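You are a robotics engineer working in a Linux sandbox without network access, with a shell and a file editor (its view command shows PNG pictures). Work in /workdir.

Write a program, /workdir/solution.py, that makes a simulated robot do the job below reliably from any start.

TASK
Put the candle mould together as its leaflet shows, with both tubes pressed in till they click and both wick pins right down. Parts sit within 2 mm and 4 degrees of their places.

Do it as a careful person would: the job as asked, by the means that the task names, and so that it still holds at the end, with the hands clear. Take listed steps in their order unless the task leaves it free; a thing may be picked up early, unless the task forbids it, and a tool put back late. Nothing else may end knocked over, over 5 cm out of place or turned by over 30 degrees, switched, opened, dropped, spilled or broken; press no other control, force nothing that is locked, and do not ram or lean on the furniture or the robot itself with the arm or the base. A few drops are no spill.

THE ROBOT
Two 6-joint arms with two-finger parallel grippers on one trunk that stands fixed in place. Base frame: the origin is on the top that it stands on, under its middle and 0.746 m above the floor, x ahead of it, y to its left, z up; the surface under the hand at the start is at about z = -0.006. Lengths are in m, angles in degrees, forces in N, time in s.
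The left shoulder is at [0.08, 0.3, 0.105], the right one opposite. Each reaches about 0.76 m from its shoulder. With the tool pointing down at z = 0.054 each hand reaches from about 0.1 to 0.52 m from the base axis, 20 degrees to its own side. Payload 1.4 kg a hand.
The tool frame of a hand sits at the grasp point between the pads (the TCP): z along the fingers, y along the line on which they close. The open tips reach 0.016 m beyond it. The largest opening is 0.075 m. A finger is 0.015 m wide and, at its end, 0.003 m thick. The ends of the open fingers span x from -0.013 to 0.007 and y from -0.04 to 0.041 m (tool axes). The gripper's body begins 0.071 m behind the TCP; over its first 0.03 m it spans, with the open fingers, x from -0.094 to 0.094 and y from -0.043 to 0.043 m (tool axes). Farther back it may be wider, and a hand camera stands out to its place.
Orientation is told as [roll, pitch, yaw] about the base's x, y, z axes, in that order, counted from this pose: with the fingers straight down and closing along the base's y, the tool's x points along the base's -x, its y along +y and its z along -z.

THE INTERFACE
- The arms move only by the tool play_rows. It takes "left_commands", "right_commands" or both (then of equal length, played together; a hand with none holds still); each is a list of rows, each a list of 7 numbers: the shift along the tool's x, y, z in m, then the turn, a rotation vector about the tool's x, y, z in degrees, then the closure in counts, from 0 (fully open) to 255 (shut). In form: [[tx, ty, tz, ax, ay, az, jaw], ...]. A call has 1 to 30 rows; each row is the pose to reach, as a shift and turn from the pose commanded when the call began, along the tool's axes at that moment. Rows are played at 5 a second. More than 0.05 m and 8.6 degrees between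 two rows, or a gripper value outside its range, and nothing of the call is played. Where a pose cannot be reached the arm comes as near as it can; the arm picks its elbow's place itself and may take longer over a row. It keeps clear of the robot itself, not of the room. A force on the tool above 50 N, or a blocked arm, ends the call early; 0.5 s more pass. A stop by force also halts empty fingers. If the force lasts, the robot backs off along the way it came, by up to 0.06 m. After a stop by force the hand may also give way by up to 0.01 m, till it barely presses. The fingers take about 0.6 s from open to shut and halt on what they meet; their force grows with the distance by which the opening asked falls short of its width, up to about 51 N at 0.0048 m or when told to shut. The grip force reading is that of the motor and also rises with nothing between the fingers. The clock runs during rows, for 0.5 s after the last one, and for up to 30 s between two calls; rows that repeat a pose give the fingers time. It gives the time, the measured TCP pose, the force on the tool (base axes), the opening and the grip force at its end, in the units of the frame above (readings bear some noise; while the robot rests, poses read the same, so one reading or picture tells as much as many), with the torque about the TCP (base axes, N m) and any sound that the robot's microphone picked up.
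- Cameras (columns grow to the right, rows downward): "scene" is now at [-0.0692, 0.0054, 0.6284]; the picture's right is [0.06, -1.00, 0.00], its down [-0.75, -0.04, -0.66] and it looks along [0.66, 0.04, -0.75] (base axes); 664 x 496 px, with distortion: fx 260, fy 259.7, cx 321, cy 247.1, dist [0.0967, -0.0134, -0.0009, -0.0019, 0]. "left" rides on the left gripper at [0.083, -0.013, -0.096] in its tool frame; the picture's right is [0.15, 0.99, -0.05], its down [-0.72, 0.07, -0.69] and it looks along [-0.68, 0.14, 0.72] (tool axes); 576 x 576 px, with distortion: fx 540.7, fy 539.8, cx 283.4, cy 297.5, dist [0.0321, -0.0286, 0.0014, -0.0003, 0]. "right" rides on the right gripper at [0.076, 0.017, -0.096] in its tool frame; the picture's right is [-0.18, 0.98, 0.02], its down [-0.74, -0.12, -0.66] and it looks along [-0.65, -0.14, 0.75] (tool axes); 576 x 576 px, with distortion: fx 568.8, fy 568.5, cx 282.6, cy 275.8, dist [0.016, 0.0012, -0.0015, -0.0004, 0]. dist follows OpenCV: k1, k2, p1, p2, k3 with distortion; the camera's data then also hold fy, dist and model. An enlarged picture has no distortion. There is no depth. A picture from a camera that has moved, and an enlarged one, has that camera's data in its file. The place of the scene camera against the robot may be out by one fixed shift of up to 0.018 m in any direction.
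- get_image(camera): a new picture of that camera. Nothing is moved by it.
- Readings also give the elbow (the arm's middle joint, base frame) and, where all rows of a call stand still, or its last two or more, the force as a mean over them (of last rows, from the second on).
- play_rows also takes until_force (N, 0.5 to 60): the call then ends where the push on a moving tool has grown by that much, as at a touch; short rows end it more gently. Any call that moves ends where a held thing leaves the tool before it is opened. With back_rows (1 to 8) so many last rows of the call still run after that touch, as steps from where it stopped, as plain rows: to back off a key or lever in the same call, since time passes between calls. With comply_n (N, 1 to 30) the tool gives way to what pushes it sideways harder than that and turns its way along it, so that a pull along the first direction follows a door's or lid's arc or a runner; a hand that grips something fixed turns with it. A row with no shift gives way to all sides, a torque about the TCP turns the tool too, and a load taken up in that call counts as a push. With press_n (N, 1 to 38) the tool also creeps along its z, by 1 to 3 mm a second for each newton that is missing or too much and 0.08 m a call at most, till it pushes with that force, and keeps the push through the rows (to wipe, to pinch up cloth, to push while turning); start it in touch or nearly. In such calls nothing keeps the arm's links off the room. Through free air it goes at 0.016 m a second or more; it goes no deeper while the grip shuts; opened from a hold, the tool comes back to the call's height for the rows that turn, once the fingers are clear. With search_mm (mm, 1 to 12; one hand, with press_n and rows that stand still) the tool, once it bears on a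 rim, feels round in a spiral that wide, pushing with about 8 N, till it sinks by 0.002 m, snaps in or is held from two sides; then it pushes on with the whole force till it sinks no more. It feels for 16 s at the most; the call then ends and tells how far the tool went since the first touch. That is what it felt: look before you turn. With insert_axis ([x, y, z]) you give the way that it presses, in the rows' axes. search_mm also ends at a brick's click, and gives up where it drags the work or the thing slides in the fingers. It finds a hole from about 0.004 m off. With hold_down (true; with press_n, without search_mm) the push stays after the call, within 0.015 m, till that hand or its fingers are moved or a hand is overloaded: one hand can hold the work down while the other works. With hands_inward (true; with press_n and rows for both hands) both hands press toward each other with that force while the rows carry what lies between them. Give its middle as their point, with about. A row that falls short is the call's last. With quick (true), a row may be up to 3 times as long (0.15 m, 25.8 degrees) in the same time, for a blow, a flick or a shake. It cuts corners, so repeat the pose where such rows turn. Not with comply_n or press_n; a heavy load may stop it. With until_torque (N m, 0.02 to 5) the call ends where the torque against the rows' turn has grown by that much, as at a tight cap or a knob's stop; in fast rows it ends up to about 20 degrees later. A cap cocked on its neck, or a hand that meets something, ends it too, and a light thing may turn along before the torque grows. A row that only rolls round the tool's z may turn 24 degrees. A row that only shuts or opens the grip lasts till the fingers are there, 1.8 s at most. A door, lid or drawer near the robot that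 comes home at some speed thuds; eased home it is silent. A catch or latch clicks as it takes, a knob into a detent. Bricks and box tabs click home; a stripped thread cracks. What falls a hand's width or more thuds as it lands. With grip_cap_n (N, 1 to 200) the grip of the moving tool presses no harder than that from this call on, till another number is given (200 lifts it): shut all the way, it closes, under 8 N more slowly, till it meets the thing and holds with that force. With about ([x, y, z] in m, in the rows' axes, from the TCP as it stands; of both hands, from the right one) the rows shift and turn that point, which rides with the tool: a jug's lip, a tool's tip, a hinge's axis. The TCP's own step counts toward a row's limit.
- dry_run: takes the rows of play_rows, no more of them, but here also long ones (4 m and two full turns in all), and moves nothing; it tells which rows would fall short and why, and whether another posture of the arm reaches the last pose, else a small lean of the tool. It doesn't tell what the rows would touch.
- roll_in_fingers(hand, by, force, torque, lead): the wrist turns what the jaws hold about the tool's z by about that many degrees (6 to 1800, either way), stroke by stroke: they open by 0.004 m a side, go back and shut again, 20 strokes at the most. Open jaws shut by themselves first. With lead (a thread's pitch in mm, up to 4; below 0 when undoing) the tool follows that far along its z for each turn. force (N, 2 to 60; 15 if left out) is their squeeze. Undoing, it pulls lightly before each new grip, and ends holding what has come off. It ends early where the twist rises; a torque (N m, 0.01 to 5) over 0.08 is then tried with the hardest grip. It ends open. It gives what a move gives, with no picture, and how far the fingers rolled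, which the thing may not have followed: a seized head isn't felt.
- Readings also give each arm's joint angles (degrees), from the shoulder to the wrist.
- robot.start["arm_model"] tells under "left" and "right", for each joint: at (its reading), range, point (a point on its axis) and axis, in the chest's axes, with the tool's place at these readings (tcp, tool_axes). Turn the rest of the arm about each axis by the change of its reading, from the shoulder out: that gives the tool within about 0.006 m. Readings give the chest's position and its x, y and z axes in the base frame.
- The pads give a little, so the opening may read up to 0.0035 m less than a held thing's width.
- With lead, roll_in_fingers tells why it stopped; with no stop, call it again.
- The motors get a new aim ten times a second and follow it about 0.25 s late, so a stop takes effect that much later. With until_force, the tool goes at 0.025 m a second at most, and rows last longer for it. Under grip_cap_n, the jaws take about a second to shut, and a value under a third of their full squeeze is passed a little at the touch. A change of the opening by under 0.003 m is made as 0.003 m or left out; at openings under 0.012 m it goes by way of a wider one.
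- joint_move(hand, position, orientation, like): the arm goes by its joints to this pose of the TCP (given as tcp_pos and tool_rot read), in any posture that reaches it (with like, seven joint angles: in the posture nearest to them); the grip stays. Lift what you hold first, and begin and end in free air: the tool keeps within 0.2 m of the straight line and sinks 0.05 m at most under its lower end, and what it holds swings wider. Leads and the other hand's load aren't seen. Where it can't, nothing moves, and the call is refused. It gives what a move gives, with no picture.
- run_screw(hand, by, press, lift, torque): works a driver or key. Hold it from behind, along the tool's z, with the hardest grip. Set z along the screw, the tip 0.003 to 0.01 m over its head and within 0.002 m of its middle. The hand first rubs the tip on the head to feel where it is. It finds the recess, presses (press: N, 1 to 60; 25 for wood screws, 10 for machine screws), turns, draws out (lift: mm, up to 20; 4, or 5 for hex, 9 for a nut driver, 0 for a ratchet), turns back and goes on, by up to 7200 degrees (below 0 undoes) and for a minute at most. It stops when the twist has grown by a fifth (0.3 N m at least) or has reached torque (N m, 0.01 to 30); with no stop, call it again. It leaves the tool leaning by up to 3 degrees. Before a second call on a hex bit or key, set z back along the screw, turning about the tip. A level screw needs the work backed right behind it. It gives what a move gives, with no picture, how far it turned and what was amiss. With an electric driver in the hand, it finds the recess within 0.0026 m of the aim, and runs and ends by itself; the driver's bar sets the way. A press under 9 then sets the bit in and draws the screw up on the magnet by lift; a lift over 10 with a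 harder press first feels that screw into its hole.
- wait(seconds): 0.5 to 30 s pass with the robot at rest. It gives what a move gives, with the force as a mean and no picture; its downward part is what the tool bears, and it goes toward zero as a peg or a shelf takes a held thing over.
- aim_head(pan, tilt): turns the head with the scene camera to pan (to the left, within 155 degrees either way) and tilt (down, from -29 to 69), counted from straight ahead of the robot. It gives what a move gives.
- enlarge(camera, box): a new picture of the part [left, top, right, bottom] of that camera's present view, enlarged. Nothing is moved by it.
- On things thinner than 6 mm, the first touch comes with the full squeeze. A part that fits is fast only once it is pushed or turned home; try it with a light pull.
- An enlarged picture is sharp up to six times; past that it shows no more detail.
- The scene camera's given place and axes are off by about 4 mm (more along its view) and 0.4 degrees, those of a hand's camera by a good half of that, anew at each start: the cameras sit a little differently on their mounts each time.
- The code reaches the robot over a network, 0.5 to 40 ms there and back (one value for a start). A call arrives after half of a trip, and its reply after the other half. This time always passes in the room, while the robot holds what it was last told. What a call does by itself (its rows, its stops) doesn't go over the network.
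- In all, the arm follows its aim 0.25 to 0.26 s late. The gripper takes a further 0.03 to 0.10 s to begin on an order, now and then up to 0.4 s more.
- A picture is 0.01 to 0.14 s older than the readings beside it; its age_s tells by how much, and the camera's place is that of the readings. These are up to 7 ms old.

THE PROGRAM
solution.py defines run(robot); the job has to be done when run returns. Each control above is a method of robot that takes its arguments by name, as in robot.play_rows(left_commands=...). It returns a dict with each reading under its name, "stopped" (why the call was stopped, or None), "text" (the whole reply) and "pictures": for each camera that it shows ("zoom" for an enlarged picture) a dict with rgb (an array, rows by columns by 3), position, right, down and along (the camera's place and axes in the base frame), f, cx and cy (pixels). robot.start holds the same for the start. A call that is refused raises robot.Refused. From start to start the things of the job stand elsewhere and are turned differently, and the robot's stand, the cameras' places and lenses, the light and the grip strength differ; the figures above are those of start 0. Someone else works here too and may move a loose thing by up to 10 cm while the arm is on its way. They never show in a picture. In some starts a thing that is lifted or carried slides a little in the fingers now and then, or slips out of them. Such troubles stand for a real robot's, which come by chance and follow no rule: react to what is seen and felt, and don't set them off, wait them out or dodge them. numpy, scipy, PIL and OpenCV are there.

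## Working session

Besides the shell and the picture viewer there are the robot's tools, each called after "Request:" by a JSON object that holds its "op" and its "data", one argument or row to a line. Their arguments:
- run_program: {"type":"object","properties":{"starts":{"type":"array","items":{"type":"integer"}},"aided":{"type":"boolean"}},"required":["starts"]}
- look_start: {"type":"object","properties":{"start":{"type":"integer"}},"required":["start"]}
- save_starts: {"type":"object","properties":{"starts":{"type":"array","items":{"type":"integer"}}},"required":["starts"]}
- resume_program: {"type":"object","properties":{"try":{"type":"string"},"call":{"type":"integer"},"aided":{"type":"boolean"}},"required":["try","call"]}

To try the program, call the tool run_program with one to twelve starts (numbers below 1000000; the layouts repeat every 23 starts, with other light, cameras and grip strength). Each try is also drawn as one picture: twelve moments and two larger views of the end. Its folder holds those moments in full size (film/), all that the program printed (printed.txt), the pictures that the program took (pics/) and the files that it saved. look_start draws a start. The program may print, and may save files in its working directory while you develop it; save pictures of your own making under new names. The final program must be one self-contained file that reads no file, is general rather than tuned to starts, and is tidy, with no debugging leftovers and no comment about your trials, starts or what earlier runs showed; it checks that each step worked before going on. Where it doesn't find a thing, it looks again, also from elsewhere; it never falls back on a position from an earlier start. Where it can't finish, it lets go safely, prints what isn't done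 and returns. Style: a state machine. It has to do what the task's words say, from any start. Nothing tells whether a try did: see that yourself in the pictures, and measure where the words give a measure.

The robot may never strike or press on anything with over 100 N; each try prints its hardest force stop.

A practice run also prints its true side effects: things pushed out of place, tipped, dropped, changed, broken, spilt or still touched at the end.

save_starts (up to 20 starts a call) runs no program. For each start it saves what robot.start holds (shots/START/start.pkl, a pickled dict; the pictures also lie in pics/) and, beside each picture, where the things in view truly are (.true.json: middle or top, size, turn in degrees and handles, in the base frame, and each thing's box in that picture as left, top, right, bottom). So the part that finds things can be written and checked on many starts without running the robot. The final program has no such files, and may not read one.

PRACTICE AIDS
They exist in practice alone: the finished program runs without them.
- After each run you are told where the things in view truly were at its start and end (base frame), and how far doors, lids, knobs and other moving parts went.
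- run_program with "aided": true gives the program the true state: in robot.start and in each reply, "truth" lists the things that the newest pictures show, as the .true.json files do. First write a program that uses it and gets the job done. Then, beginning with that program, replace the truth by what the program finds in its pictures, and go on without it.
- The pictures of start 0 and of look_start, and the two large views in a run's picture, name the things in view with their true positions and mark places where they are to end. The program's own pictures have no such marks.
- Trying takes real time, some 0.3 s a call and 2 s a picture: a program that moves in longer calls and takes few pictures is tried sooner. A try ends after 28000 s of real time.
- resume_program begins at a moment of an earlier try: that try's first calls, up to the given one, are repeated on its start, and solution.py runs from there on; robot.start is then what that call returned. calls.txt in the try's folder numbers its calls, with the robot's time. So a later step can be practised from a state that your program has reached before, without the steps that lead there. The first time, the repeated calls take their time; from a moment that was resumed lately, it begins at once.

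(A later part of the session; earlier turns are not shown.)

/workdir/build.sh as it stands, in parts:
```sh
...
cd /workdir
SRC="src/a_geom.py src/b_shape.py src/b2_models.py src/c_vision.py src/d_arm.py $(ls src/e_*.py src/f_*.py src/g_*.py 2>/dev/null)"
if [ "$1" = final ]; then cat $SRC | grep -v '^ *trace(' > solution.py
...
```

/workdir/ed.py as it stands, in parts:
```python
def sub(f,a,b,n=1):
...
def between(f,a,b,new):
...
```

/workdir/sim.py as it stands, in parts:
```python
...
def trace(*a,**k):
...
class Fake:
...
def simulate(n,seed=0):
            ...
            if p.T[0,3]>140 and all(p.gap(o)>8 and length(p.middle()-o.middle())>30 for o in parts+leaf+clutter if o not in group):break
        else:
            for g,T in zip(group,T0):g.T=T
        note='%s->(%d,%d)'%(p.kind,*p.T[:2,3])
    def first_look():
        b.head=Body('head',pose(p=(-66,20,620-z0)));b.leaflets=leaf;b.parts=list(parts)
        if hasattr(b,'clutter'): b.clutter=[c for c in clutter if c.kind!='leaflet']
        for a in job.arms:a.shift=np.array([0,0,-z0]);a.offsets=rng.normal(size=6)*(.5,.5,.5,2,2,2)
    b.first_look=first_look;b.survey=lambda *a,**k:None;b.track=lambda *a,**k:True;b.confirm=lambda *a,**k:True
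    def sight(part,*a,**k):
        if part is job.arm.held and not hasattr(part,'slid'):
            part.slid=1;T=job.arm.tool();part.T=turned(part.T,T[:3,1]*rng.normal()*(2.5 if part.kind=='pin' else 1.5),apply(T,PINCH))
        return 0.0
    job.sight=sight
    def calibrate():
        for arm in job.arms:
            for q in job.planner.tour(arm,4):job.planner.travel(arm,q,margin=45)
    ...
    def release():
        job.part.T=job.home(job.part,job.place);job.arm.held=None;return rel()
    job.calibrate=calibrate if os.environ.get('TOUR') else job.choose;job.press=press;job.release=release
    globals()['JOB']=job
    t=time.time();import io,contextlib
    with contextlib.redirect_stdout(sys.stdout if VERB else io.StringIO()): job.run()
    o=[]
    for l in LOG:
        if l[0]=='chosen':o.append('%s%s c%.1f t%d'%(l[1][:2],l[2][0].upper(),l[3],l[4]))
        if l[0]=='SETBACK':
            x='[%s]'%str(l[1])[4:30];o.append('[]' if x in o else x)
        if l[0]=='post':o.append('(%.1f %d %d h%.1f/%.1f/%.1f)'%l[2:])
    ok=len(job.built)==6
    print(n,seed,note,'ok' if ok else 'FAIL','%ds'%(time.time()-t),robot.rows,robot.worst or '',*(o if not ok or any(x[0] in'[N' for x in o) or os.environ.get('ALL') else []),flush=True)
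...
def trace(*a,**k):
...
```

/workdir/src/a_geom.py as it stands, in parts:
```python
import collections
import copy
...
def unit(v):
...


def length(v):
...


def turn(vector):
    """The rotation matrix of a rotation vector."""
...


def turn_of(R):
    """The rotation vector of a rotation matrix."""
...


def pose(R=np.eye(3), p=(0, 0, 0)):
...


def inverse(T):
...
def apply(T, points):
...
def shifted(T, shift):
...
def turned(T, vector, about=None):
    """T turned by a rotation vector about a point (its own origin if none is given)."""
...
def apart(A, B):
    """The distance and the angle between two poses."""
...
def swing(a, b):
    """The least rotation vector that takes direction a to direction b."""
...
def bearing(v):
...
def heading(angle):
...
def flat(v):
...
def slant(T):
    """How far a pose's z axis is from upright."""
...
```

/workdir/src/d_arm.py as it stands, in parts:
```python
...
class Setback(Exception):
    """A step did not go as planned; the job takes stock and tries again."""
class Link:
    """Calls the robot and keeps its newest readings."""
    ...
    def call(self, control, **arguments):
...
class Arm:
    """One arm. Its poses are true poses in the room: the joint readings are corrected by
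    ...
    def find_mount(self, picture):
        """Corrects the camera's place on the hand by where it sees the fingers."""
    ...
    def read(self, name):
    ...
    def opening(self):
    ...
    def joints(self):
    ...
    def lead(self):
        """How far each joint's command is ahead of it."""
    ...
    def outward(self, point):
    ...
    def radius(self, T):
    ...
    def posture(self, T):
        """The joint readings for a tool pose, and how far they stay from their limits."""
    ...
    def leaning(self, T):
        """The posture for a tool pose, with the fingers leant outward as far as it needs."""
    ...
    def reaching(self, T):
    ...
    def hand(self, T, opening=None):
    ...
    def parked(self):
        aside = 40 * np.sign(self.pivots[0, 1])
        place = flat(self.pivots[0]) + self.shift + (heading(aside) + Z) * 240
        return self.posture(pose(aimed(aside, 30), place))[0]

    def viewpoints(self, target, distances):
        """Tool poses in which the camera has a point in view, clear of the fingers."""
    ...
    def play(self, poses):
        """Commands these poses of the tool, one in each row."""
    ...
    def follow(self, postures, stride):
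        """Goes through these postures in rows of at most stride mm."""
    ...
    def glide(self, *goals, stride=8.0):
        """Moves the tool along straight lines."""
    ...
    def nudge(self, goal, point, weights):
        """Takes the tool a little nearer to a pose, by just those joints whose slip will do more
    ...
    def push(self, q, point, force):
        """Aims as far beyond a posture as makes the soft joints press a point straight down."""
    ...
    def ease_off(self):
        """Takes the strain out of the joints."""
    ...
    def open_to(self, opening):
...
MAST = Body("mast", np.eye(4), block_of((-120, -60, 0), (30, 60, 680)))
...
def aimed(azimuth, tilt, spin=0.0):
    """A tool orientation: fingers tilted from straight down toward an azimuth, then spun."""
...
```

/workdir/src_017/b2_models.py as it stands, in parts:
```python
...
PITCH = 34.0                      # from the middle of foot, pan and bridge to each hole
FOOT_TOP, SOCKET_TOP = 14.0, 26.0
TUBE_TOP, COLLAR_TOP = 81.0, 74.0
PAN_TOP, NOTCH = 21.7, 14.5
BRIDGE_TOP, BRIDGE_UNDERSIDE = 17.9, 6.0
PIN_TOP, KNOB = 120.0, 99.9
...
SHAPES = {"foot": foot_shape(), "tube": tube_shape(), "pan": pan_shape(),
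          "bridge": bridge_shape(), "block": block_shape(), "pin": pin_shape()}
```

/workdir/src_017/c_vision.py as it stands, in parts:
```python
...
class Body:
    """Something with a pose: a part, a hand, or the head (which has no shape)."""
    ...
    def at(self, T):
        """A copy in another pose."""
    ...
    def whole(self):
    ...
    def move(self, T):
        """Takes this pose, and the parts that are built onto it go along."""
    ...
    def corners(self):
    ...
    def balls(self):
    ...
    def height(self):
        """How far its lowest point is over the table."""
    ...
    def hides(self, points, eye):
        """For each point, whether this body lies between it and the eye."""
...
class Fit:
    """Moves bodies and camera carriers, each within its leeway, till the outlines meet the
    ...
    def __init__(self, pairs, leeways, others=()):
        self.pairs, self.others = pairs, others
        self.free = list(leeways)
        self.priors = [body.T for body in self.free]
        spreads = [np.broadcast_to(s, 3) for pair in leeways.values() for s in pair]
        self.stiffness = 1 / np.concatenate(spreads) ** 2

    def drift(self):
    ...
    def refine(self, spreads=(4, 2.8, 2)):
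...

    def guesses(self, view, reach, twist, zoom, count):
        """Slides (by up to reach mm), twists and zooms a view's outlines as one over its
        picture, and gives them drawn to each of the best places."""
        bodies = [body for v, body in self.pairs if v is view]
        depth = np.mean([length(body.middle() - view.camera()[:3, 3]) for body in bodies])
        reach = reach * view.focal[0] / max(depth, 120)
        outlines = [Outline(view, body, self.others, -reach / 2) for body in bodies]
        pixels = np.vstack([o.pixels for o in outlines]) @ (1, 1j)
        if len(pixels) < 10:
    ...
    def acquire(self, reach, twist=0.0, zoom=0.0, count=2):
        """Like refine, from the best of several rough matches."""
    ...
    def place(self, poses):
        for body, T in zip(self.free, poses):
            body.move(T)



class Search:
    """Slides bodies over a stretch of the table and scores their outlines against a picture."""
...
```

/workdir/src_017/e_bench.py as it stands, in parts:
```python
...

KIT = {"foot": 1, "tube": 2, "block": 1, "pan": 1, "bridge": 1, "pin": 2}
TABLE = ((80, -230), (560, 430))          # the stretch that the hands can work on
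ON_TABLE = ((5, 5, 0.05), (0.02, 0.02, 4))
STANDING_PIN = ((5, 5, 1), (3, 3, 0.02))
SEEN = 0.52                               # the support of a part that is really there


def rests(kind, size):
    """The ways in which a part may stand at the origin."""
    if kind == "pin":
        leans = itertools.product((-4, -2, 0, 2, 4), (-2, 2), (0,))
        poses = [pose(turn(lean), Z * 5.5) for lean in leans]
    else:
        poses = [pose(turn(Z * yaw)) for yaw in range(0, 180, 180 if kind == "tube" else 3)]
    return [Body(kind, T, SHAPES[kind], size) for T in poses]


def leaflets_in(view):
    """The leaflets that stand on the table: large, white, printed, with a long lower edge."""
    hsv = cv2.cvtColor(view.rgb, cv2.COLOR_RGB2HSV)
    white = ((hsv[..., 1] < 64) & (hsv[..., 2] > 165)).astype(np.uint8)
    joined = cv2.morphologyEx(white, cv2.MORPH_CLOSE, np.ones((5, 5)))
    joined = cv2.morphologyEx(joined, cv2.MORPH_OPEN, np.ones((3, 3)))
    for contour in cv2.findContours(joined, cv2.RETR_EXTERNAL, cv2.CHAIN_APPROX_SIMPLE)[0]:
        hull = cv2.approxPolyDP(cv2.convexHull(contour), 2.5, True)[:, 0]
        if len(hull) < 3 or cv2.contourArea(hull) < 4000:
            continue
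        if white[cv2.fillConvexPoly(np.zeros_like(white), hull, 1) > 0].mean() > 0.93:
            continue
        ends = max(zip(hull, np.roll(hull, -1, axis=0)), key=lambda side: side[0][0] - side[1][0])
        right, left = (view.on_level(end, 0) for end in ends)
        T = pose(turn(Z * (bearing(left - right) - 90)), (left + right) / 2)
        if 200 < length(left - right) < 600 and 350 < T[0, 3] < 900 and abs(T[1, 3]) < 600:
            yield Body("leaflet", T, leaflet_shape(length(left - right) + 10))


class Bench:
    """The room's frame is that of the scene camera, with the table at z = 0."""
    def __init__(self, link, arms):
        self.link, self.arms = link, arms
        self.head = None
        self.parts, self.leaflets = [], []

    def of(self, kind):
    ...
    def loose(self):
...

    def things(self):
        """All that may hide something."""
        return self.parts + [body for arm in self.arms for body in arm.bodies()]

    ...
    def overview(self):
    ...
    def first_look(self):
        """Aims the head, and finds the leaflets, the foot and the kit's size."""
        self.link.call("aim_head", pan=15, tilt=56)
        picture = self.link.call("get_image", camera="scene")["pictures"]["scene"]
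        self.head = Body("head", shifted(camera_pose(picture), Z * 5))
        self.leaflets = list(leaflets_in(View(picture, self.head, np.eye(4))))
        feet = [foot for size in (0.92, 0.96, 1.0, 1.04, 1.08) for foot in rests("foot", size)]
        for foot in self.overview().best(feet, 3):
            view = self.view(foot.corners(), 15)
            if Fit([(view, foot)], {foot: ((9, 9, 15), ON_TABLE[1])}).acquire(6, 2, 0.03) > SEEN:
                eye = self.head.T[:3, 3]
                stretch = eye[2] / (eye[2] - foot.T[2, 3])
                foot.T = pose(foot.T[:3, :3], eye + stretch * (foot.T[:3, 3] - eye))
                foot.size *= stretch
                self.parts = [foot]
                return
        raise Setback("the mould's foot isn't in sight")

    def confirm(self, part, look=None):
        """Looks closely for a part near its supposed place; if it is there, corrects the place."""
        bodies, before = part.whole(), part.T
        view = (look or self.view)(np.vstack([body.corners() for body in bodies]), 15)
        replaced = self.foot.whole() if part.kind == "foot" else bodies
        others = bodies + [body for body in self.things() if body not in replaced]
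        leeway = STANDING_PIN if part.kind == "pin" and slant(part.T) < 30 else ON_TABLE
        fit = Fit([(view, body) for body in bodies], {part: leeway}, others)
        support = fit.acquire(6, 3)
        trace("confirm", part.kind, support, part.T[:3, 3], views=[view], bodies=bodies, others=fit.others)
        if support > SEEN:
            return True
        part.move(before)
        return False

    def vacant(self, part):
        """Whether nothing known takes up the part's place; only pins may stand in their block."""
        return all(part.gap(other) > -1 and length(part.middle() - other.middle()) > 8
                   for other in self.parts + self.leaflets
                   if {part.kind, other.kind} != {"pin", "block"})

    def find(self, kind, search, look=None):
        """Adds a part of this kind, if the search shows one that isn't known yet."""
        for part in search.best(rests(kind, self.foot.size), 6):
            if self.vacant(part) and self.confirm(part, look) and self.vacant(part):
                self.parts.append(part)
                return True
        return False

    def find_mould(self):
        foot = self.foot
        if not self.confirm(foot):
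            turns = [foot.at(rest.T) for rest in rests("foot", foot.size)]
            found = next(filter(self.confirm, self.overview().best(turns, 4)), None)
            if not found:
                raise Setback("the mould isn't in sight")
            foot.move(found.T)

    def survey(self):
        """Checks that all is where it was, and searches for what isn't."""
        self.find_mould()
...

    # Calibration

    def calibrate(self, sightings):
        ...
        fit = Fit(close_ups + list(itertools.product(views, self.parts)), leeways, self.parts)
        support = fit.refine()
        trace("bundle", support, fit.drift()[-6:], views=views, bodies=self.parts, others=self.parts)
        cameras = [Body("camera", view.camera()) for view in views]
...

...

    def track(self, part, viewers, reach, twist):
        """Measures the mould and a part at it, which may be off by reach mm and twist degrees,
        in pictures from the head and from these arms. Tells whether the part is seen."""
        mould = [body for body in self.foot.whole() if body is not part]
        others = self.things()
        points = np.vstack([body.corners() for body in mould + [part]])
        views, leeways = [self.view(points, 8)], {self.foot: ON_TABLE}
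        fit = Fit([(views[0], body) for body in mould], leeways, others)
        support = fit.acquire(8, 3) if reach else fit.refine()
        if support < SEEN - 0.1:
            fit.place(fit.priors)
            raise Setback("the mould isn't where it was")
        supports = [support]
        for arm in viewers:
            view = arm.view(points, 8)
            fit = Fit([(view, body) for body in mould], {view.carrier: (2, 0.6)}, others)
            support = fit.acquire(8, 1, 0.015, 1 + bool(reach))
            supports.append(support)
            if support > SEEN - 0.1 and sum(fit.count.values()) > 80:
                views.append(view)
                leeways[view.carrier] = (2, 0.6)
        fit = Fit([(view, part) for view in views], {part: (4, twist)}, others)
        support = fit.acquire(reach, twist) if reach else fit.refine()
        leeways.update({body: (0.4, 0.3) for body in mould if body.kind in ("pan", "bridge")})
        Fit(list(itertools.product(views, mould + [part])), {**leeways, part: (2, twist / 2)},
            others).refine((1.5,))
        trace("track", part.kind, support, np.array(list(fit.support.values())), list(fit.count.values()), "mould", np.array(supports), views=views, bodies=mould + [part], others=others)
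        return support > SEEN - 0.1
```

```bash
cd /workdir && cat > src/f_plan.py <<'E'


# --------------------------------------------------------------------------
# Planning: grips, viewpoints and ways that keep clear of things
# --------------------------------------------------------------------------

# height: of the pinch on the part; width: between the pads; wide, loose: the opening to take it
# and to let it go; tilts: of the fingers; offsets: along the part; shy: how far the tips hold back
Hold = collections.namedtuple("Hold", "height width wide loose tilts offsets shy",
                              defaults=((0,), 0))
PINCH = np.array([1.0, 0.0, 10.0])        # in the tool's axes
TAKING = {"tube": Hold(65, 41.7, 66, 56, (0, 8, 16, 24)),
          "pan": Hold(9.5, 56, 75, 70, (0, 8, 16, 24, -8, -16), (0, -20, 20)),
          "bridge": Hold(9.5, 16, 36, 27, (0, 8, 16, 24, -8, -16), (0, -20, 20)),
          "pin": Hold(111, 14.6, 34, 28, (26, 32, 38, 44, 50))}
# For a part that has fallen over.
RAISING = {"tube": Hold(52, 36, 62, 54, (48, 54, 75, 90)),
           "pin": Hold(111, 14.6, 34, 28, (56, 64, 72, 90), shy=2.5)}
# For a part that sticks in its seat: the fingertips on a tube's collar, or shut on a pin's knob.
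PUSHING = {"tube": Hold(82.5, 35.5, 50, 50, (0, 4, 8, 12)),
           "pin": Hold(130, 0, 0, 0, (0, 8, 16, 24))}
# How far over its seat a part first meets it.
MOUTH = {"tube": 12, "pan": 7, "bridge": 13, "pin": 100}
ROUND = ("tube", "pin")
HEADROOM = 72.0                           # on the way, for whatever else lies on the table

# grip: the tool's pose on the part; goal: the part's pose where it is to be let go
Plan = collections.namedtuple("Plan", "cost arm part grip goal")


def likenesses(kind, T):
    """The poses that look the same as this one."""
    return [T @ pose(turn(Z * spin)) for spin in range(0, 360, 15 if kind in ROUND else 180)]


def cheapest(options):
    return min(options, key=lambda option: option[0], default=(np.inf, None))


class Planner:
    def __init__(self, bench):
        self.bench = bench
        self.tried = []         # the tool poses that were chosen for the part in work

    def other(self, arm):
        return next(other for other in self.bench.arms if other is not arm)

    def obstacles(self, *ignored):
        bodies = [MAST, *self.bench.parts, *self.bench.leaflets]
        return [body for body in bodies if body not in ignored]

    @staticmethod
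    def clearance(bodies, obstacles):
        return min((body.gap(obstacle) for body in bodies for obstacle in obstacles), default=99)

    def hidden(self, points, bodies, eye=None):
        """The share of the points that these bodies hide, from the head if no eye is given."""
        eye = self.bench.head.T[:3, 3] if eye is None else eye
        return float(np.any([body.hides(points, eye) for body in bodies], axis=0).mean())

    def tries(self, T, within):
        return sum(max(apart(T, other)) < within for other in self.tried)

    # Ways

    def ways(self, arm, start, goal):
        """Ways between two postures, the lowest and most direct first."""
        yield [goal]
        ends = [arm.tool(start), arm.tool(goal)]
        top = max(T[2, 3] for T in ends)
        for rise, draw in ((0, 0), (0, 60), (35, 0), (35, 60), (0, 120), (70, 0), (70, 60),
                           (110, 0), (110, 80), (160, 40), (160, 120)):
            over = [shifted(T, Z * (min(top + rise, 290) - T[2, 3])) for T in ends]
            drawn = [shifted(T, -arm.outward(T[:3, 3]) * min(draw, arm.radius(T) - 190))
                     for T in over]
            way = [arm.leaning(T) for T in [over[0], *drawn[:2 * bool(draw)], over[1]]]
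            if all(q is not None for q in way):
                yield way + [goal]

    def travel(self, arm, goal, margin=24.0):
        """Takes an arm to a posture on a way that keeps its headroom over the table and a margin
        from all things; less of either only as far as the way's ends call for it."""
        start, held = arm.joints(), arm.held
        obstacles = self.obstacles(held) + self.other(arm).bodies()
        in_hand = inverse(arm.tool()) @ held.T if held else None
        headroom = HEADROOM if held else 2 * HEADROOM
        margins, slopes = np.transpose([(headroom, 0.7)] + [(margin, 0.15)] * len(obstacles))

        def gaps(q):
            bodies = arm.bodies(q) + ([held.at(arm.tool(q) @ in_hand)] if held else [])
            return np.array([[body.height(), *map(body.gap, obstacles)] for body in bodies])

        ends = [(arm.tool(start), gaps(start)), (arm.tool(goal), np.maximum(gaps(goal), 4))]

        def lack(way, limit):
            worst = 0.0
            for a, b in zip([start] + way, way):
                shift, angle = apart(arm.tool(a), arm.tool(b))
                for q in np.linspace(a, b, int(max(shift, 2 * angle) / 15) + 2)[1:]:
                    near = [gap - 2 + slopes * apart(arm.tool(q), T)[0] for T, gap in ends]
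                    wanted = np.min(near, axis=0).clip(max=margins)
                    worst = max(worst, ((wanted - gaps(q)) / np.maximum(wanted, 4)).max())
                    if worst >= limit:
                        return worst
            return worst

        best, least = None, 0.6
        for way in self.ways(arm, start, goal):
            lacking = lack(way, least)
            if lacking < least:
                best, least = way, lacking - 0.05
            if least < 0.05:
                break
        if best is None:
            raise Setback(f"the {arm.side} arm has no clear way")
        trace("travel", arm.side, len(best), least, [e[1].min() for e in ends], goal)
        arm.follow(best, 22 if held else 35)
        trace("      arrived", arm.joints() - goal, arm.lead())

    def park(self, arm):
        if np.abs(arm.joints() - arm.parked()).max() > 8:
            self.travel(arm, arm.parked())

    # Viewpoints

    def tour(self, arm, count):
        """Postures as unlike each other as can be, from which a hand sees the foot."""
        poses = arm.viewpoints(self.bench.foot.middle(), (280, 380))
        free = [q for q, room in (arm.posture(T) for T in poses if slant(T) > 140)
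                if room > 5 and arm.bodies(q)[0].height() > 120
                and self.clearance(arm.bodies(q), self.obstacles()) > 55]
        chosen = [arm.parked()]
        while free and len(chosen) <= count:
            chosen.append(max(free, key=lambda q: min(length((q - c) * (2, 2, 2, 1, 1, 1))
                                                      for c in chosen)))
        return sorted(chosen[1:], key=lambda q: q[5])

    def lookout(self, arm, points, busy):
        """A posture, if there is one, from which a hand sees these points from another side than
        the head does, and is out of the way of the busy bodies."""
        target, screens = points.mean(0), busy + self.obstacles()
        from_head = unit(flat(self.bench.head.T[:3, 3] - target))
        shown = np.vstack([points, self.bench.foot.balls()[0]])

        @functools.lru_cache(maxsize=None)
        def seeing(*eye):
            return (abs(unit(flat(eye - target)) @ from_head) + length(eye - target) / 300
                    + 3 * self.hidden(points, screens, eye))

        def viewing(T):
            return seeing(*(T @ arm.mount)[:3, 3].round()) - slant(T) / 150 + self.tries(T, 70)

        least, best = np.inf, None
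        for T in sorted(arm.viewpoints(target, (220, 270, 330, 400)), key=viewing):
            if viewing(T) >= least:
                break
            q, room = arm.posture(T)
            bodies = arm.bodies(q)
            if (room > 5 and bodies[0].height() > HEADROOM + 25
                    and self.clearance(bodies, busy) > 38
                    and self.clearance(bodies, self.obstacles()) > 28):
                cost = viewing(T) + 4 * self.hidden(shown, bodies)
                least, best = cheapest([(least, best), (cost, q)])
        return best

    def post(self, plan):
        """A lookout for the free hand on the place where a part meets its seat."""
        arm, part = plan.arm, plan.part
        mouth = MOUTH[part.kind] * part.size
        postures = [arm.leaning(shifted(plan.goal @ plan.grip, Z * rise))
                    for rise in (0, mouth + 20, 60)]
        busy = [body for q in postures if q is not None for body in arm.bodies(q, arm.WIDEST)]
        meeting = part.at(shifted(plan.goal, Z * mouth))
        points = np.vstack([body.balls()[0] for body in self.bench.foot.whole() + [meeting]])
        nearest = np.argsort(np.linalg.norm(points - meeting.T[:3, 3], axis=1))[:180:2]
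        return self.lookout(self.other(arm), points[nearest], busy)

    # Grips

    def cost(self, arm, part, at, grip, rise, opening, spare=4.0):
        """How awkward it is to hold a part at a pose and this far over it, with so many degrees
        to spare in each joint."""
        T = at @ grip
        if T[:3, 0] @ arm.outward(T[:3, 3]) > 0.5 or T[2, 2] > 0:
            return np.inf
        (low, room), (high, high_room) = arm.posture(T), arm.posture(shifted(T, Z * rise))
        room = min(room, high_room)
        if room < spare or arm.radius(T) < 150:
            return np.inf
        bodies = arm.bodies(low, opening)
        swept = bodies + arm.bodies(high, opening) + [arm.hand(shifted(T, Z * 45), opening)]
        gap = self.clearance(swept, self.obstacles(part))
        if gap < 1.5 or bodies[0].height() < 0:
            return np.inf
        wrist = (low - arm.home)[4:]
        return (6 / min(room, 14) + 10 / min(gap, 25) + wrist @ wrist / 100 ** 2 + 4 * abs(T[2, 1])
                + self.hidden(part.at(at).balls()[0], bodies))

    def seating(self, arm, part, grip, seat, spare=4.0):
        """The least awkward way to bring a part that is held so to its seat: cost and pose."""
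        hold, rise = TAKING[part.kind], MOUTH[part.kind] * part.size + 7
        if part.kind == "tube" and 180 - slant(grip) > max(hold.tilts) + 10:
            return np.inf, None
        return cheapest((self.cost(arm, part, T, grip, rise, hold.loose, spare), T)
                        for T in likenesses(part.kind, seat))

    def resting(self, arm, part, grip, spare=4.0):
        """The same for putting it on the table: upright, or else pointing away from the arm."""
        upright = [] if part.kind == "pin" else [pose(turn(Z * yaw)) for yaw in range(0, 360, 30)]
        options = []
        for spot in self.bench.spots:
            rests = [(0, T) for T in upright]
            if part.kind in LYING:
                ahead, roll = bearing(arm.outward(spot)), turn(Z * -bearing(grip[:3, 2]))
                rests += [(6 + abs(aside) / 20,
                           pose(turn(Z * (ahead + aside))) @ LYING[part.kind] @ pose(roll))
                          for aside in (-25, 0, 25)]
            for cost, T in rests:
                T = shifted(T, spot)
                gap = self.clearance([part.at(T)], self.obstacles(part))
                if gap > 12:
                    cost += 30 / min(gap, 40) + self.cost(arm, part, T, grip, 10, 60, spare)
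                    options.append((cost, T))
        return cheapest(options)

    def plans(self, part, hold, placing):
        """For each arm, the best way to take a part and to place it as that function would.
        Ways that are like one that has been tried cost more."""
        for arm in self.bench.arms:
            best = Plan(np.inf, arm, part, None, None)
            for offset, tilt in itertools.product(hold.offsets, hold.tilts):
                grip = (pose(aimed(0, tilt), X * offset + Z * hold.height * part.size)
                        @ pose(p=-PINCH - Z * hold.shy))
                cost, grip = cheapest(
                    (self.cost(arm, part, part.T, spun @ grip, 10, hold.wide)
                     + self.tries(part.T @ spun @ grip, 25), spun @ grip)
                    for spun in likenesses(part.kind, np.eye(4)))
                cost += abs(tilt) / 25 + abs(offset) / 15
                if cost < best.cost:
                    extra, goal = placing(arm, part, grip)
                    best = cheapest([best, Plan(cost + extra, arm, part, grip, goal)])
            if best.cost < np.inf:
                yield best
E
python3 - <<'E'
from ed import *
sub('d_arm.py',"(heading(aside) + Z) * 240","heading(aside) * 240 + Z * 270")
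between('e_bench.py',"KIT = {","def leaflets_in",'''KIT = {"foot": 1, "tube": 2, "block": 1, "pan": 1, "bridge": 1, "pin": 2}
TABLE = ((80, -230), (560, 430))          # the stretch that the hands can work on
SEEN = 0.52                               # the support of a part that is really there

# Leeways
ON_TABLE = ((5, 5, 0.05), (0.02, 0.02, 4))
STANDING_PIN = ((5, 5, 1), (3, 3, 0.02))
FALLEN = ((5, 5, 2), (2, 2, 4))

# Round parts on their sides, with their lower ends ahead.
LYING = {"tube": pose(turn(-Y * 87.7), (45, 0, 18)) @ pose(turn(Z * 180)),
         "pin": pose(turn(-Y * 86.8), (80, 0, 1.6)) @ pose(turn(Z * 180))}


def rests(kind, size, fallen=False):
    """The ways in which a part may stand, or lie, at the origin."""
    if fallen:
        poses = [pose(turn(Z * yaw)) @ LYING[kind] for yaw in range(0, 360, 3)]
    elif kind == "pin":
        leans = itertools.product((-4, -2, 0, 2, 4), (-2, 2), (0,))
        poses = [pose(turn(lean), Z * 5.5) for lean in leans]
    else:
        poses = [pose(turn(Z * yaw)) for yaw in range(0, 180, 180 if kind == "tube" else 3)]
    return [Body(kind, pose(T[:3, :3], T[:3, 3] * size), SHAPES[kind], size) for T in poses]


def lies(part):
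    return slant(part.T) > 45


''')
sub('e_bench.py',"        self.head = None\n        self.parts, self.leaflets = [], []\n",'''        self.head, self.aims = None, itertools.cycle([(15, 56), (0, 50), (25, 62)])
        self.parts, self.leaflets = [], []
        self.spots = []         # places where parts have stood, so that there is room for one
''')
sub('e_bench.py','''    def things(self):''','''    def missing(self):
        return [kind for kind, count in KIT.items() for _ in range(count - len(self.of(kind)))]

    def things(self):''')
sub('e_bench.py','''        self.link.call("aim_head", pan=15, tilt=56)
''','''        pan, tilt = next(self.aims)
        self.link.call("aim_head", pan=pan, tilt=tilt)
''')
between('e_bench.py',"    def confirm(","    # Calibration",'''    def confirm(self, part, look=None):
        """Looks closely for a part near its supposed place, and corrects the place. Gives the
        support of the part and of each part on it, or None if it isn't there."""
        bodies, before = part.whole(), part.T
        view = (look or self.view)(np.vstack([body.corners() for body in bodies]), 15)
        replaced = self.foot.whole() if part.kind == "foot" else bodies
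        others = bodies + [body for body in self.things() if body not in replaced]
        leeway = FALLEN if lies(part) else STANDING_PIN if part.kind == "pin" else ON_TABLE
        fit = Fit([(view, body) for body in bodies], {part: leeway}, others)
        support = fit.acquire(6, 3)
        trace("confirm", part.kind, support, part.T[:3, 3], slant(part.T), np.array(list(fit.support.values())), list(fit.count.values()), views=[view], bodies=bodies, others=fit.others)
        if support > SEEN:
            return fit
        part.move(before)
        return None

    def vacant(self, part):
        """Whether nothing known takes up the part's place; only pins may stand in their block."""
        return all(length(part.middle() - other.middle()) > 8
                   and (part.gap(other) > -1 or lies(part) and other.kind in ("foot", "block"))
                   for other in self.parts + self.leaflets
                   if {part.kind, other.kind} != {"pin", "block"})

    def find(self, kind, search, look=None):
        """Adds a part of this kind, if the search shows one that isn't known yet."""
        for fallen in (False, True)[:1 + (kind in LYING)]:
            for part in search.best(rests(kind, self.foot.size, fallen), 6):
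                if self.vacant(part) and self.confirm(part, look) and self.vacant(part):
                    self.parts.append(part)
                    self.spots.append(flat(part.middle()))
                    return True
        return False

    def find_mould(self):
        """Finds the foot again, and forgets the parts that are no longer on it."""
        foot = self.foot
        fit = self.confirm(foot)
        if not fit:
            turns = [foot.at(rest.T) for rest in rests("foot", foot.size)]
            foot.move(next(filter(self.confirm, self.overview().best(turns, 4)), foot).T)
            fit = self.confirm(foot)
        if not fit:
            raise Setback("the mould isn't in sight")
        for part in set(fit.absent()) - {foot}:
            foot.riders.remove(part)

    def survey(self):
        """Checks that all is where it was, and searches for what isn't."""
        self.find_mould()
        for part in self.loose():
            if not any(part is arm.held for arm in self.arms) and not self.confirm(part):
                self.parts.remove(part)
        if self.missing():
            search = self.overview()
            for kind in self.missing():
                self.find(kind, search)

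    def glance(self):
        """Checks in one picture that nothing in plain view has been moved."""
        parts = [part for part in self.parts if not any(part is arm.held for arm in self.arms)]
        view, others = self.view(np.vstack([part.corners() for part in parts]), 5), self.things()
        for part in set(parts) - set(self.foot.riders):
            fit = Fit([(view, part)], {part: ON_TABLE}, others)
            fit.refine((2,))
            fit.place(fit.priors)
            trace("      glance", part.kind, *fit.support.values(), *fit.count.values())
            if fit.absent():
                raise Setback(f"the {part.kind} isn't where it was")

''')
sub('e_bench.py','''Gives the
        support of the part and of each part on it, or None if it isn't there."""''','''Gives the
        fit, or None if the part isn't there."""''')
sub('c_vision.py','''    def guesses(self, view''','''    def absent(self):
        """The bodies that should be in plain view, but whose edges aren't there."""
        return [body for view, body in self.pairs
                if self.count[view, body] > 50 and self.support[view, body] < 0.3]

    def guesses(self, view''')
sub('c_vision.py',"        self.free = list(leeways)\n","        self.free, self.support, self.count = list(leeways), {}, {}\n")
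sub('c_vision.py',"            body.move(T)\n\n\n\n","            body.move(T)\n\n\n")
sub('e_bench.py','''        support = fit.refine()
        trace("bundle", support,''','''        fit.refine()
        trace("bundle", np.mean(list(fit.support.values())),''')
between('e_bench.py',"    def track(",None,'''    def track(self, part, viewers, reach, twist):
        """Measures the mould and a part at it, which may be off by reach mm and twist degrees,
        in pictures from the head and from these arms. Tells whether the part is seen."""
        mould = [body for body in self.foot.whole() if body is not part]
        others = self.things()
        points = np.vstack([body.corners() for body in mould + [part]])
        views, leeways = [self.view(points, 8)], {self.foot: ON_TABLE}
        pairs = [(views[0], body) for body in mould]
        fit = Fit(pairs, leeways, others)
        if (fit.acquire(8, 3) if reach else fit.refine()) < SEEN - 0.1:
            fit.place(fit.priors)
            raise Setback("the mould isn't where it was")
        for arm in viewers:
            view = arm.view(points, 8)
            fit = Fit([(view, body) for body in mould], {view.carrier: (2, 0.6)}, others)
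            support = fit.acquire(8, 1, 0.015, 1 + bool(reach))
            trace("      register", arm.side, support, sum(fit.count.values()), fit.drift())
            if support > SEEN - 0.1 and sum(fit.count.values()) > 80:
                pairs = pairs + fit.pairs
            elif arm.held and len(viewers) == 1:
                fit.place(fit.priors)
            else:
                continue
            views.append(view)
            leeways[view.carrier] = (2, 0.6)
        fit = Fit([(view, part) for view in views], {part: (4, twist)}, others)
        support = fit.acquire(reach, twist) if reach else fit.refine()
        trace("track", part.kind, support, np.array(list(fit.support.values())), list(fit.count.values()), views=views, bodies=mould + [part], others=others)
        if support < SEEN - 0.1 or len(views) < 2:
            fit.place(fit.priors)
            return False
        leeways.update({body: (0.4, 0.3) for body in mould if body.kind not in ("foot", "tube")})
        Fit(pairs + fit.pairs, {**leeways, part: (2, twist / 2)}, others).refine((1.5,))
        return True
''')
E
cat > src/g_job.py <<'E'


# --------------------------------------------------------------------------
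# The job
# --------------------------------------------------------------------------

PAN_LEVEL = FOOT_TOP + COLLAR_TOP
BRIDGE_LEVEL = PAN_LEVEL + NOTCH - BRIDGE_UNDERSIDE
PIN_LEVEL = BRIDGE_LEVEL + BRIDGE_TOP - KNOB

# The leaflet's order: each kind of part, with its seats in the foot's axes.
LEAFLET = {"tube": [(-PITCH, 0, FOOT_TOP), (PITCH, 0, FOOT_TOP)],
           "pan": [(0, 0, PAN_LEVEL)],
           "bridge": [(0, 0, BRIDGE_LEVEL)],
           "pin": [(-PITCH, 0, PIN_LEVEL), (PITCH, 0, PIN_LEVEL)]}

# Of a part against its seat. aside: its largest level offset where it meets the seat;
# rise: its height over home; angle: its turn
Misfit = collections.namedtuple("Misfit", "aside rise angle")


class Job:
    """A state machine. Each state is a method that gives the next state.

    prepare, calibrate; then for each part survey, choose, approach, grasp, lift, carry, align,
    enter, lower or slide, press, centre, release, inspect; at last finish. A setback leads
    through recover back to survey, a lost part to seek, and an awkward grip to set_down."""

    PATIENCE = 12           # setbacks in a row, with no part added

    def __init__(self, robot):
        self.link = Link(robot)
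        self.arms = [Arm(self.link, side) for side in ("left", "right")]
        self.bench = Bench(self.link, self.arms)
        self.planner = Planner(self.bench)
        self.seated, self.clicked = {}, []
        self.arm = self.part = self.place = self.hold = self.grip = None
        self.viewers, self.engaged = [], False
        self.setbacks = self.most_built = 0

    def run(self):
        after_setback = {self.prepare: self.prepare, self.calibrate: self.prepare,
                         self.survey: self.survey, self.seek: self.survey,
                         self.choose: self.survey, self.recover: self.survey}
        state = self.prepare
        while state:
            trace("==", state.__name__)
            try:
                state = state()
            except Setback as setback:
                print(f"Setback in {state.__name__}: {setback}")
                trace("SETBACK", setback)
                self.setbacks += 1
                state = after_setback.get(state, self.recover)
                if self.setbacks > self.PATIENCE:
                    state = self.give_up

    # What is done

    def built(self):
        return {place: part for place, part in self.seated.items()
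                if part in self.bench.foot.riders}

    def undone(self):
        """The empty seats, by kind, in the leaflet's order."""
        empty = {kind: [place for place in places if place not in self.built()]
                 for kind, places in LEAFLET.items()}
        return [(kind, places) for kind, places in empty.items() if places]

    # The part against its seat

    def seat(self, place):
        foot = self.bench.foot
        return pose(foot.T[:3, :3], foot.point(place))

    def home(self, part, place):
        """The pose in a seat that is most like the part's present one. A pin makes for the hole
        in the bridge until it is in, and then for the middle of its tube."""
        seat = self.seat(place)
        if part.kind == "pin":
            bridge = self.seated[LEAFLET["bridge"][0]]
            holes = bridge.point([(-PITCH, 0, BRIDGE_TOP), (PITCH, 0, BRIDGE_TOP)])
            hole = min(holes, key=lambda p: length(p - seat[:3, 3]))
            seat[2, 3] = hole[2] - KNOB * part.size
            if part.T[2, 3] > hole[2] - 12:
                seat[:2, 3] = hole[:2]
        if part.kind in ROUND:
            return pose(turn(swing(part.T[:3, 2], Z)) @ part.T[:3, :3], seat[:3, 3])
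        return min(likenesses(part.kind, seat), key=lambda T: apart(T, part.T)[1])

    def meeting(self, part, place):
        """The points of a part that matter most for going into its seat."""
        if part.kind not in ROUND:
            return np.array([-PITCH * X, PITCH * X])
        rise = part.T[2, 3] - self.home(part, place)[2, 3]
        return np.array([Z * max(MOUTH[part.kind] - rise / part.size, 0)])

    def misfit(self, part=None, place=None):
        part, place = part or self.part, place or self.place
        home, points = self.home(part, place), self.meeting(part, place)
        off = flat(part.point(points) - part.at(home).point(points))
        return Misfit(max(map(length, off)), part.T[2, 3] - home[2, 3], apart(home, part.T)[1])

    def entered(self, part=None, place=None):
        """Whether a part is past the mouth of its seat."""
        part, misfit = part or self.part, self.misfit(part, place)
        return (misfit.aside < 4 and misfit.angle < 9
                and misfit.rise < MOUTH[part.kind] * part.size - 3)

    def sits(self, part, place):
        aside, rise, angle = self.misfit(part, place)
        if part.kind == "pin":
            return aside < min(1.2 + 0.2 * self.setbacks, 1.8) and rise < 0.8 and angle < 3
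        return aside < 1.8 and rise < 1.7 and angle < 3

    # Looking and feeling

    def measure(self, reach=0):
        """The part's misfit, from new pictures."""
        part = self.part
        if self.arm.held:
            self.check_grip()
        part.T = shifted(part.T, Z * max(-self.misfit().rise, 0))
        sunk_pin = part.kind == "pin" and part.T[2, 3] < 40
        trace("      expect", *self.misfit())
        for wide, twist in ((reach, 0.3 if sunk_pin else 4), (16, 12)):
            if self.bench.track(part, self.viewers, wide, twist):
                trace("   misfit", part.kind, (part.point(self.meeting(part, self.place)) - part.at(self.home(part, self.place)).point(self.meeting(part, self.place))).mean(0), turn_of(part.T @ inverse(self.home(part, self.place))), "F", self.arm.read("ft_force"))
                return self.misfit()
        raise Setback(f"the {part.kind} isn't seen at the mould")

    def sight(self, part, leeway, reach, twist=4, swings=(0,)):
        """Corrects a part's pose by the working hand's own camera; gives how far it was off.
        The swings are turns between the pads, which it tries till one fits well."""
        view, start, tool = self.arm.view(), part.T, self.arm.tool()
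        others = [body for body in self.bench.things() if body is not self.part]
        best, found = SEEN, None
        for angle in swings:
            part.T = turned(start, tool[:3, 1] * angle, apply(tool, PINCH))
            support = Fit([(view, part)], {part: leeway}, others).acquire(reach, twist, 0.03)
            trace("sight", support, angle, apart(part.T, start), views=[view], bodies=[part], others=others)
            if support > best:
                best, found = support + 0.05, part.T
            if support > SEEN + 0.12:
                break
        part.T = start if found is None else found
        if found is None:
            raise Setback(f"the {self.arm.side} hand doesn't see the {part.kind}")
        return length(apply((found - start) @ self.grip, PINCH))

    def sight_held(self):
        self.check_grip()
        self.sight(self.part, (4, 5), 12, 8, (0, -14, 14, -28, 28))

    def gripping(self):
        width = self.hold.width * self.part.size
        return 0.75 * width - 1 < self.arm.opening() < width + 3

    def check_grip(self):
        if not self.gripping():
            raise Setback(f"the {self.part.kind} isn't between the fingers")

    # Moves that several states share

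    def held_by(self):
        """The tool's pose on the part, as it really is."""
        return inverse(self.part.T) @ self.arm.tool()

    def over_seat(self, rise):
        """The tool's pose with the held part at a height over its seat."""
        return shifted(self.home(self.part, self.place), Z * rise) @ self.held_by()

    def steer(self, rise, nudges=3):
        """Moves the held part to a height over its seat."""
        arm, part, goal = self.arm, self.part, self.over_seat(rise)
        if np.greater(apart(goal, arm.tool()), (5, 2)).any() or not nudges:
            arm.glide(goal, stride=4)
        point = apply(inverse(arm.tool()), part.point(self.meeting(part, self.place).mean(0)))
        weights = np.array([1, 1, 0.4, 0.7, 0.7, 0.2 if part.kind in ROUND else 0.9])
        for _ in range(nudges):
            if not arm.nudge(goal, point, weights):
                break

    def post_watcher(self):
        """Brings the free hand's camera to where it sees the part meet its seat."""
        home = self.home(self.part, self.place)
        post = self.planner.post(Plan(0, self.arm, self.part, self.held_by(), home))
        self.viewers = [self.arm]
        trace("post", post)
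        if post is not None:
            watcher = self.planner.other(self.arm)
            self.planner.tried.append(watcher.tool(post))
            self.planner.travel(watcher, post)
            self.viewers.append(watcher)

    def clear_of_part(self, tool):
        """How far the tool has to rise from this pose till the fingertips are over the part."""
        return max(self.part.corners()[:, 2].max() - apply(tool, PINCH)[2] + 8, -2)

    def let_go(self):
        arm = self.arm
        arm.ease_off()
        arm.open_to(max(self.hold.loose, arm.opening()))
        arm.glide(shifted(arm.tool(), Z * (self.clear_of_part(arm.tool()) + 20)))
        arm.open_to(arm.WIDEST if self.engaged else arm.opening())

    def park(self):
        for arm in sorted(self.arms, key=lambda arm: arm is self.arm):
            self.planner.park(arm)
            if not arm.held and arm.jaw:
                arm.open_to(arm.WIDEST)

    # States

    def prepare(self):
        for arm in self.arms:
            arm.find_mount(self.link.start["pictures"][arm.side])
            if np.abs(arm.joints() - arm.home).max() < 20:
                raised = pose(aimed(0, 30), flat(arm.pivots[0]) + (240, 0, 240))
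                arm.follow([arm.posture(raised)[0], arm.parked()], 38)
        self.park()
        self.bench.first_look()
        self.bench.survey()
        return self.calibrate

    def calibrate(self):
        """Shows the bench to each hand's camera from several sides."""
        bench, sightings = self.bench, []
        for arm in self.arms:
            for q in self.planner.tour(arm, 4 + self.setbacks):
                with contextlib.suppress(Setback):
                    self.planner.travel(arm, q, margin=45)
                    view = arm.view()
                    fit = Fit([(view, part) for part in bench.parts], {view.carrier: (10, 3)},
                              bench.things())
                    if fit.acquire(55, 7, 0.07, 3) > SEEN:
                        sightings.append((arm, arm.joints(), view))
                    trace("tour", np.array(list(fit.support.values())), sum(fit.count.values()), fit.drift(), views=[view], bodies=bench.parts, others=fit.others)
            self.planner.travel(arm, arm.parked(), margin=45)
            if sum(sighting[0] is arm for sighting in sightings) < 3:
                raise Setback(f"the {arm.side} hand doesn't see enough of the bench")
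        bench.calibrate(sightings)
        return self.survey

    def survey(self):
        self.park()
        self.bench.survey()
        if self.arm and self.arm.held:
            return self.carry
        if not self.undone():
            return self.finish
        kind, _ = self.undone()[0]
        return self.choose if any(part.kind == kind for part in self.bench.loose()) else self.seek

    def seek(self):
        """Goes over the table with the hands' cameras for a part that the head doesn't see."""
        bench, (kind, _) = self.bench, self.undone()[0]
        middles = itertools.product(*(np.arange(a + 80, b, 165) for a, b in zip(*TABLE)))
        for middle in sorted(map(np.array, middles), key=lambda m: length(m - bench.foot.T[:2, 3])):
            patch = np.array(list(itertools.product(*(middle[:, None] + (-50, 0, 50)), [20])))
            for arm in sorted(self.arms, key=lambda arm: -arm.radius(pose(p=patch.mean(0)))):
                post = self.planner.lookout(arm, patch, [])
                if post is None:
                    continue
                self.planner.park(self.planner.other(arm))
                self.planner.tried.append(arm.tool(post))
                self.planner.travel(arm, post)
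                if bench.find(kind, Search(arm.view(), middle - 95, middle + 95), arm.view):
                    self.park()
                    return self.choose
                break
        self.setbacks += 3
        raise Setback(f"no {kind} is in sight")

    def choose(self):
        """Picks the next part, its seat, and the arm and grip for it."""
        planner, (kind, places) = self.planner, self.undone()[0]
        parts = [part for part in self.bench.loose() if part.kind == kind]
        parts = [part for part in parts if not lies(part)] or parts
        pairs = list(itertools.product(parts, places))
        stuck = [pair for pair in pairs if kind in PUSHING and self.entered(*pair)][:1]
        self.engaged, holds = bool(stuck), RAISING if lies(parts[0]) else TAKING
        if stuck and (kind == "tube" or 0.8 < self.misfit(*stuck[0]).rise < 10):
            holds = PUSHING
        self.hold = holds.get(kind, TAKING[kind])

        def placing(place):
            if stuck:
                return lambda arm, part, grip: (0, self.home(part, place))
            return functools.partial(planner.seating, seat=self.seat(place))

        options = sorted(((plan, place) for part, place in stuck or pairs
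                          for plan in planner.plans(part, self.hold, placing(place))),
                         key=lambda option: option[0].cost)
        if options:
            watched = (option for option in options if planner.post(option[0]) is not None)
            plan, self.place = next(watched, options[0])
        else:
            plans = [plan for part in parts if not stuck
                     for plan in planner.plans(part, self.hold, planner.resting)]
            if not plans:
                raise Setback(f"no {kind} can be taken")
            plan, self.place = cheapest(plans), places[0]
        self.arm, self.part, self.grip = plan.arm, plan.part, plan.grip
        trace("chosen", kind + "!" * len(stuck) + "_" * (not options), self.arm.side, plan.cost, 180 - slant(self.grip), self.place, plan.grip[:3, 3])
        planner.tried.append(self.part.T @ self.grip)
        return self.approach

    def approach(self):
        tool = self.part.T @ self.grip
        over = shifted(tool, Z * (self.clear_of_part(tool) + 22))
        self.arm.open_to(self.hold.wide)
        self.planner.travel(self.arm, self.arm.reaching(over))
        return self.grasp

    def grasp(self):
        """Brings the fingers round the part, guided by the hand's camera, and shuts them."""
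        arm, seen = self.arm, self.part.at(self.part.T)
        leeway = (4, 3 if lies(seen) else 1 if seen.kind == "pin" else (0.5, 0.5, 3))
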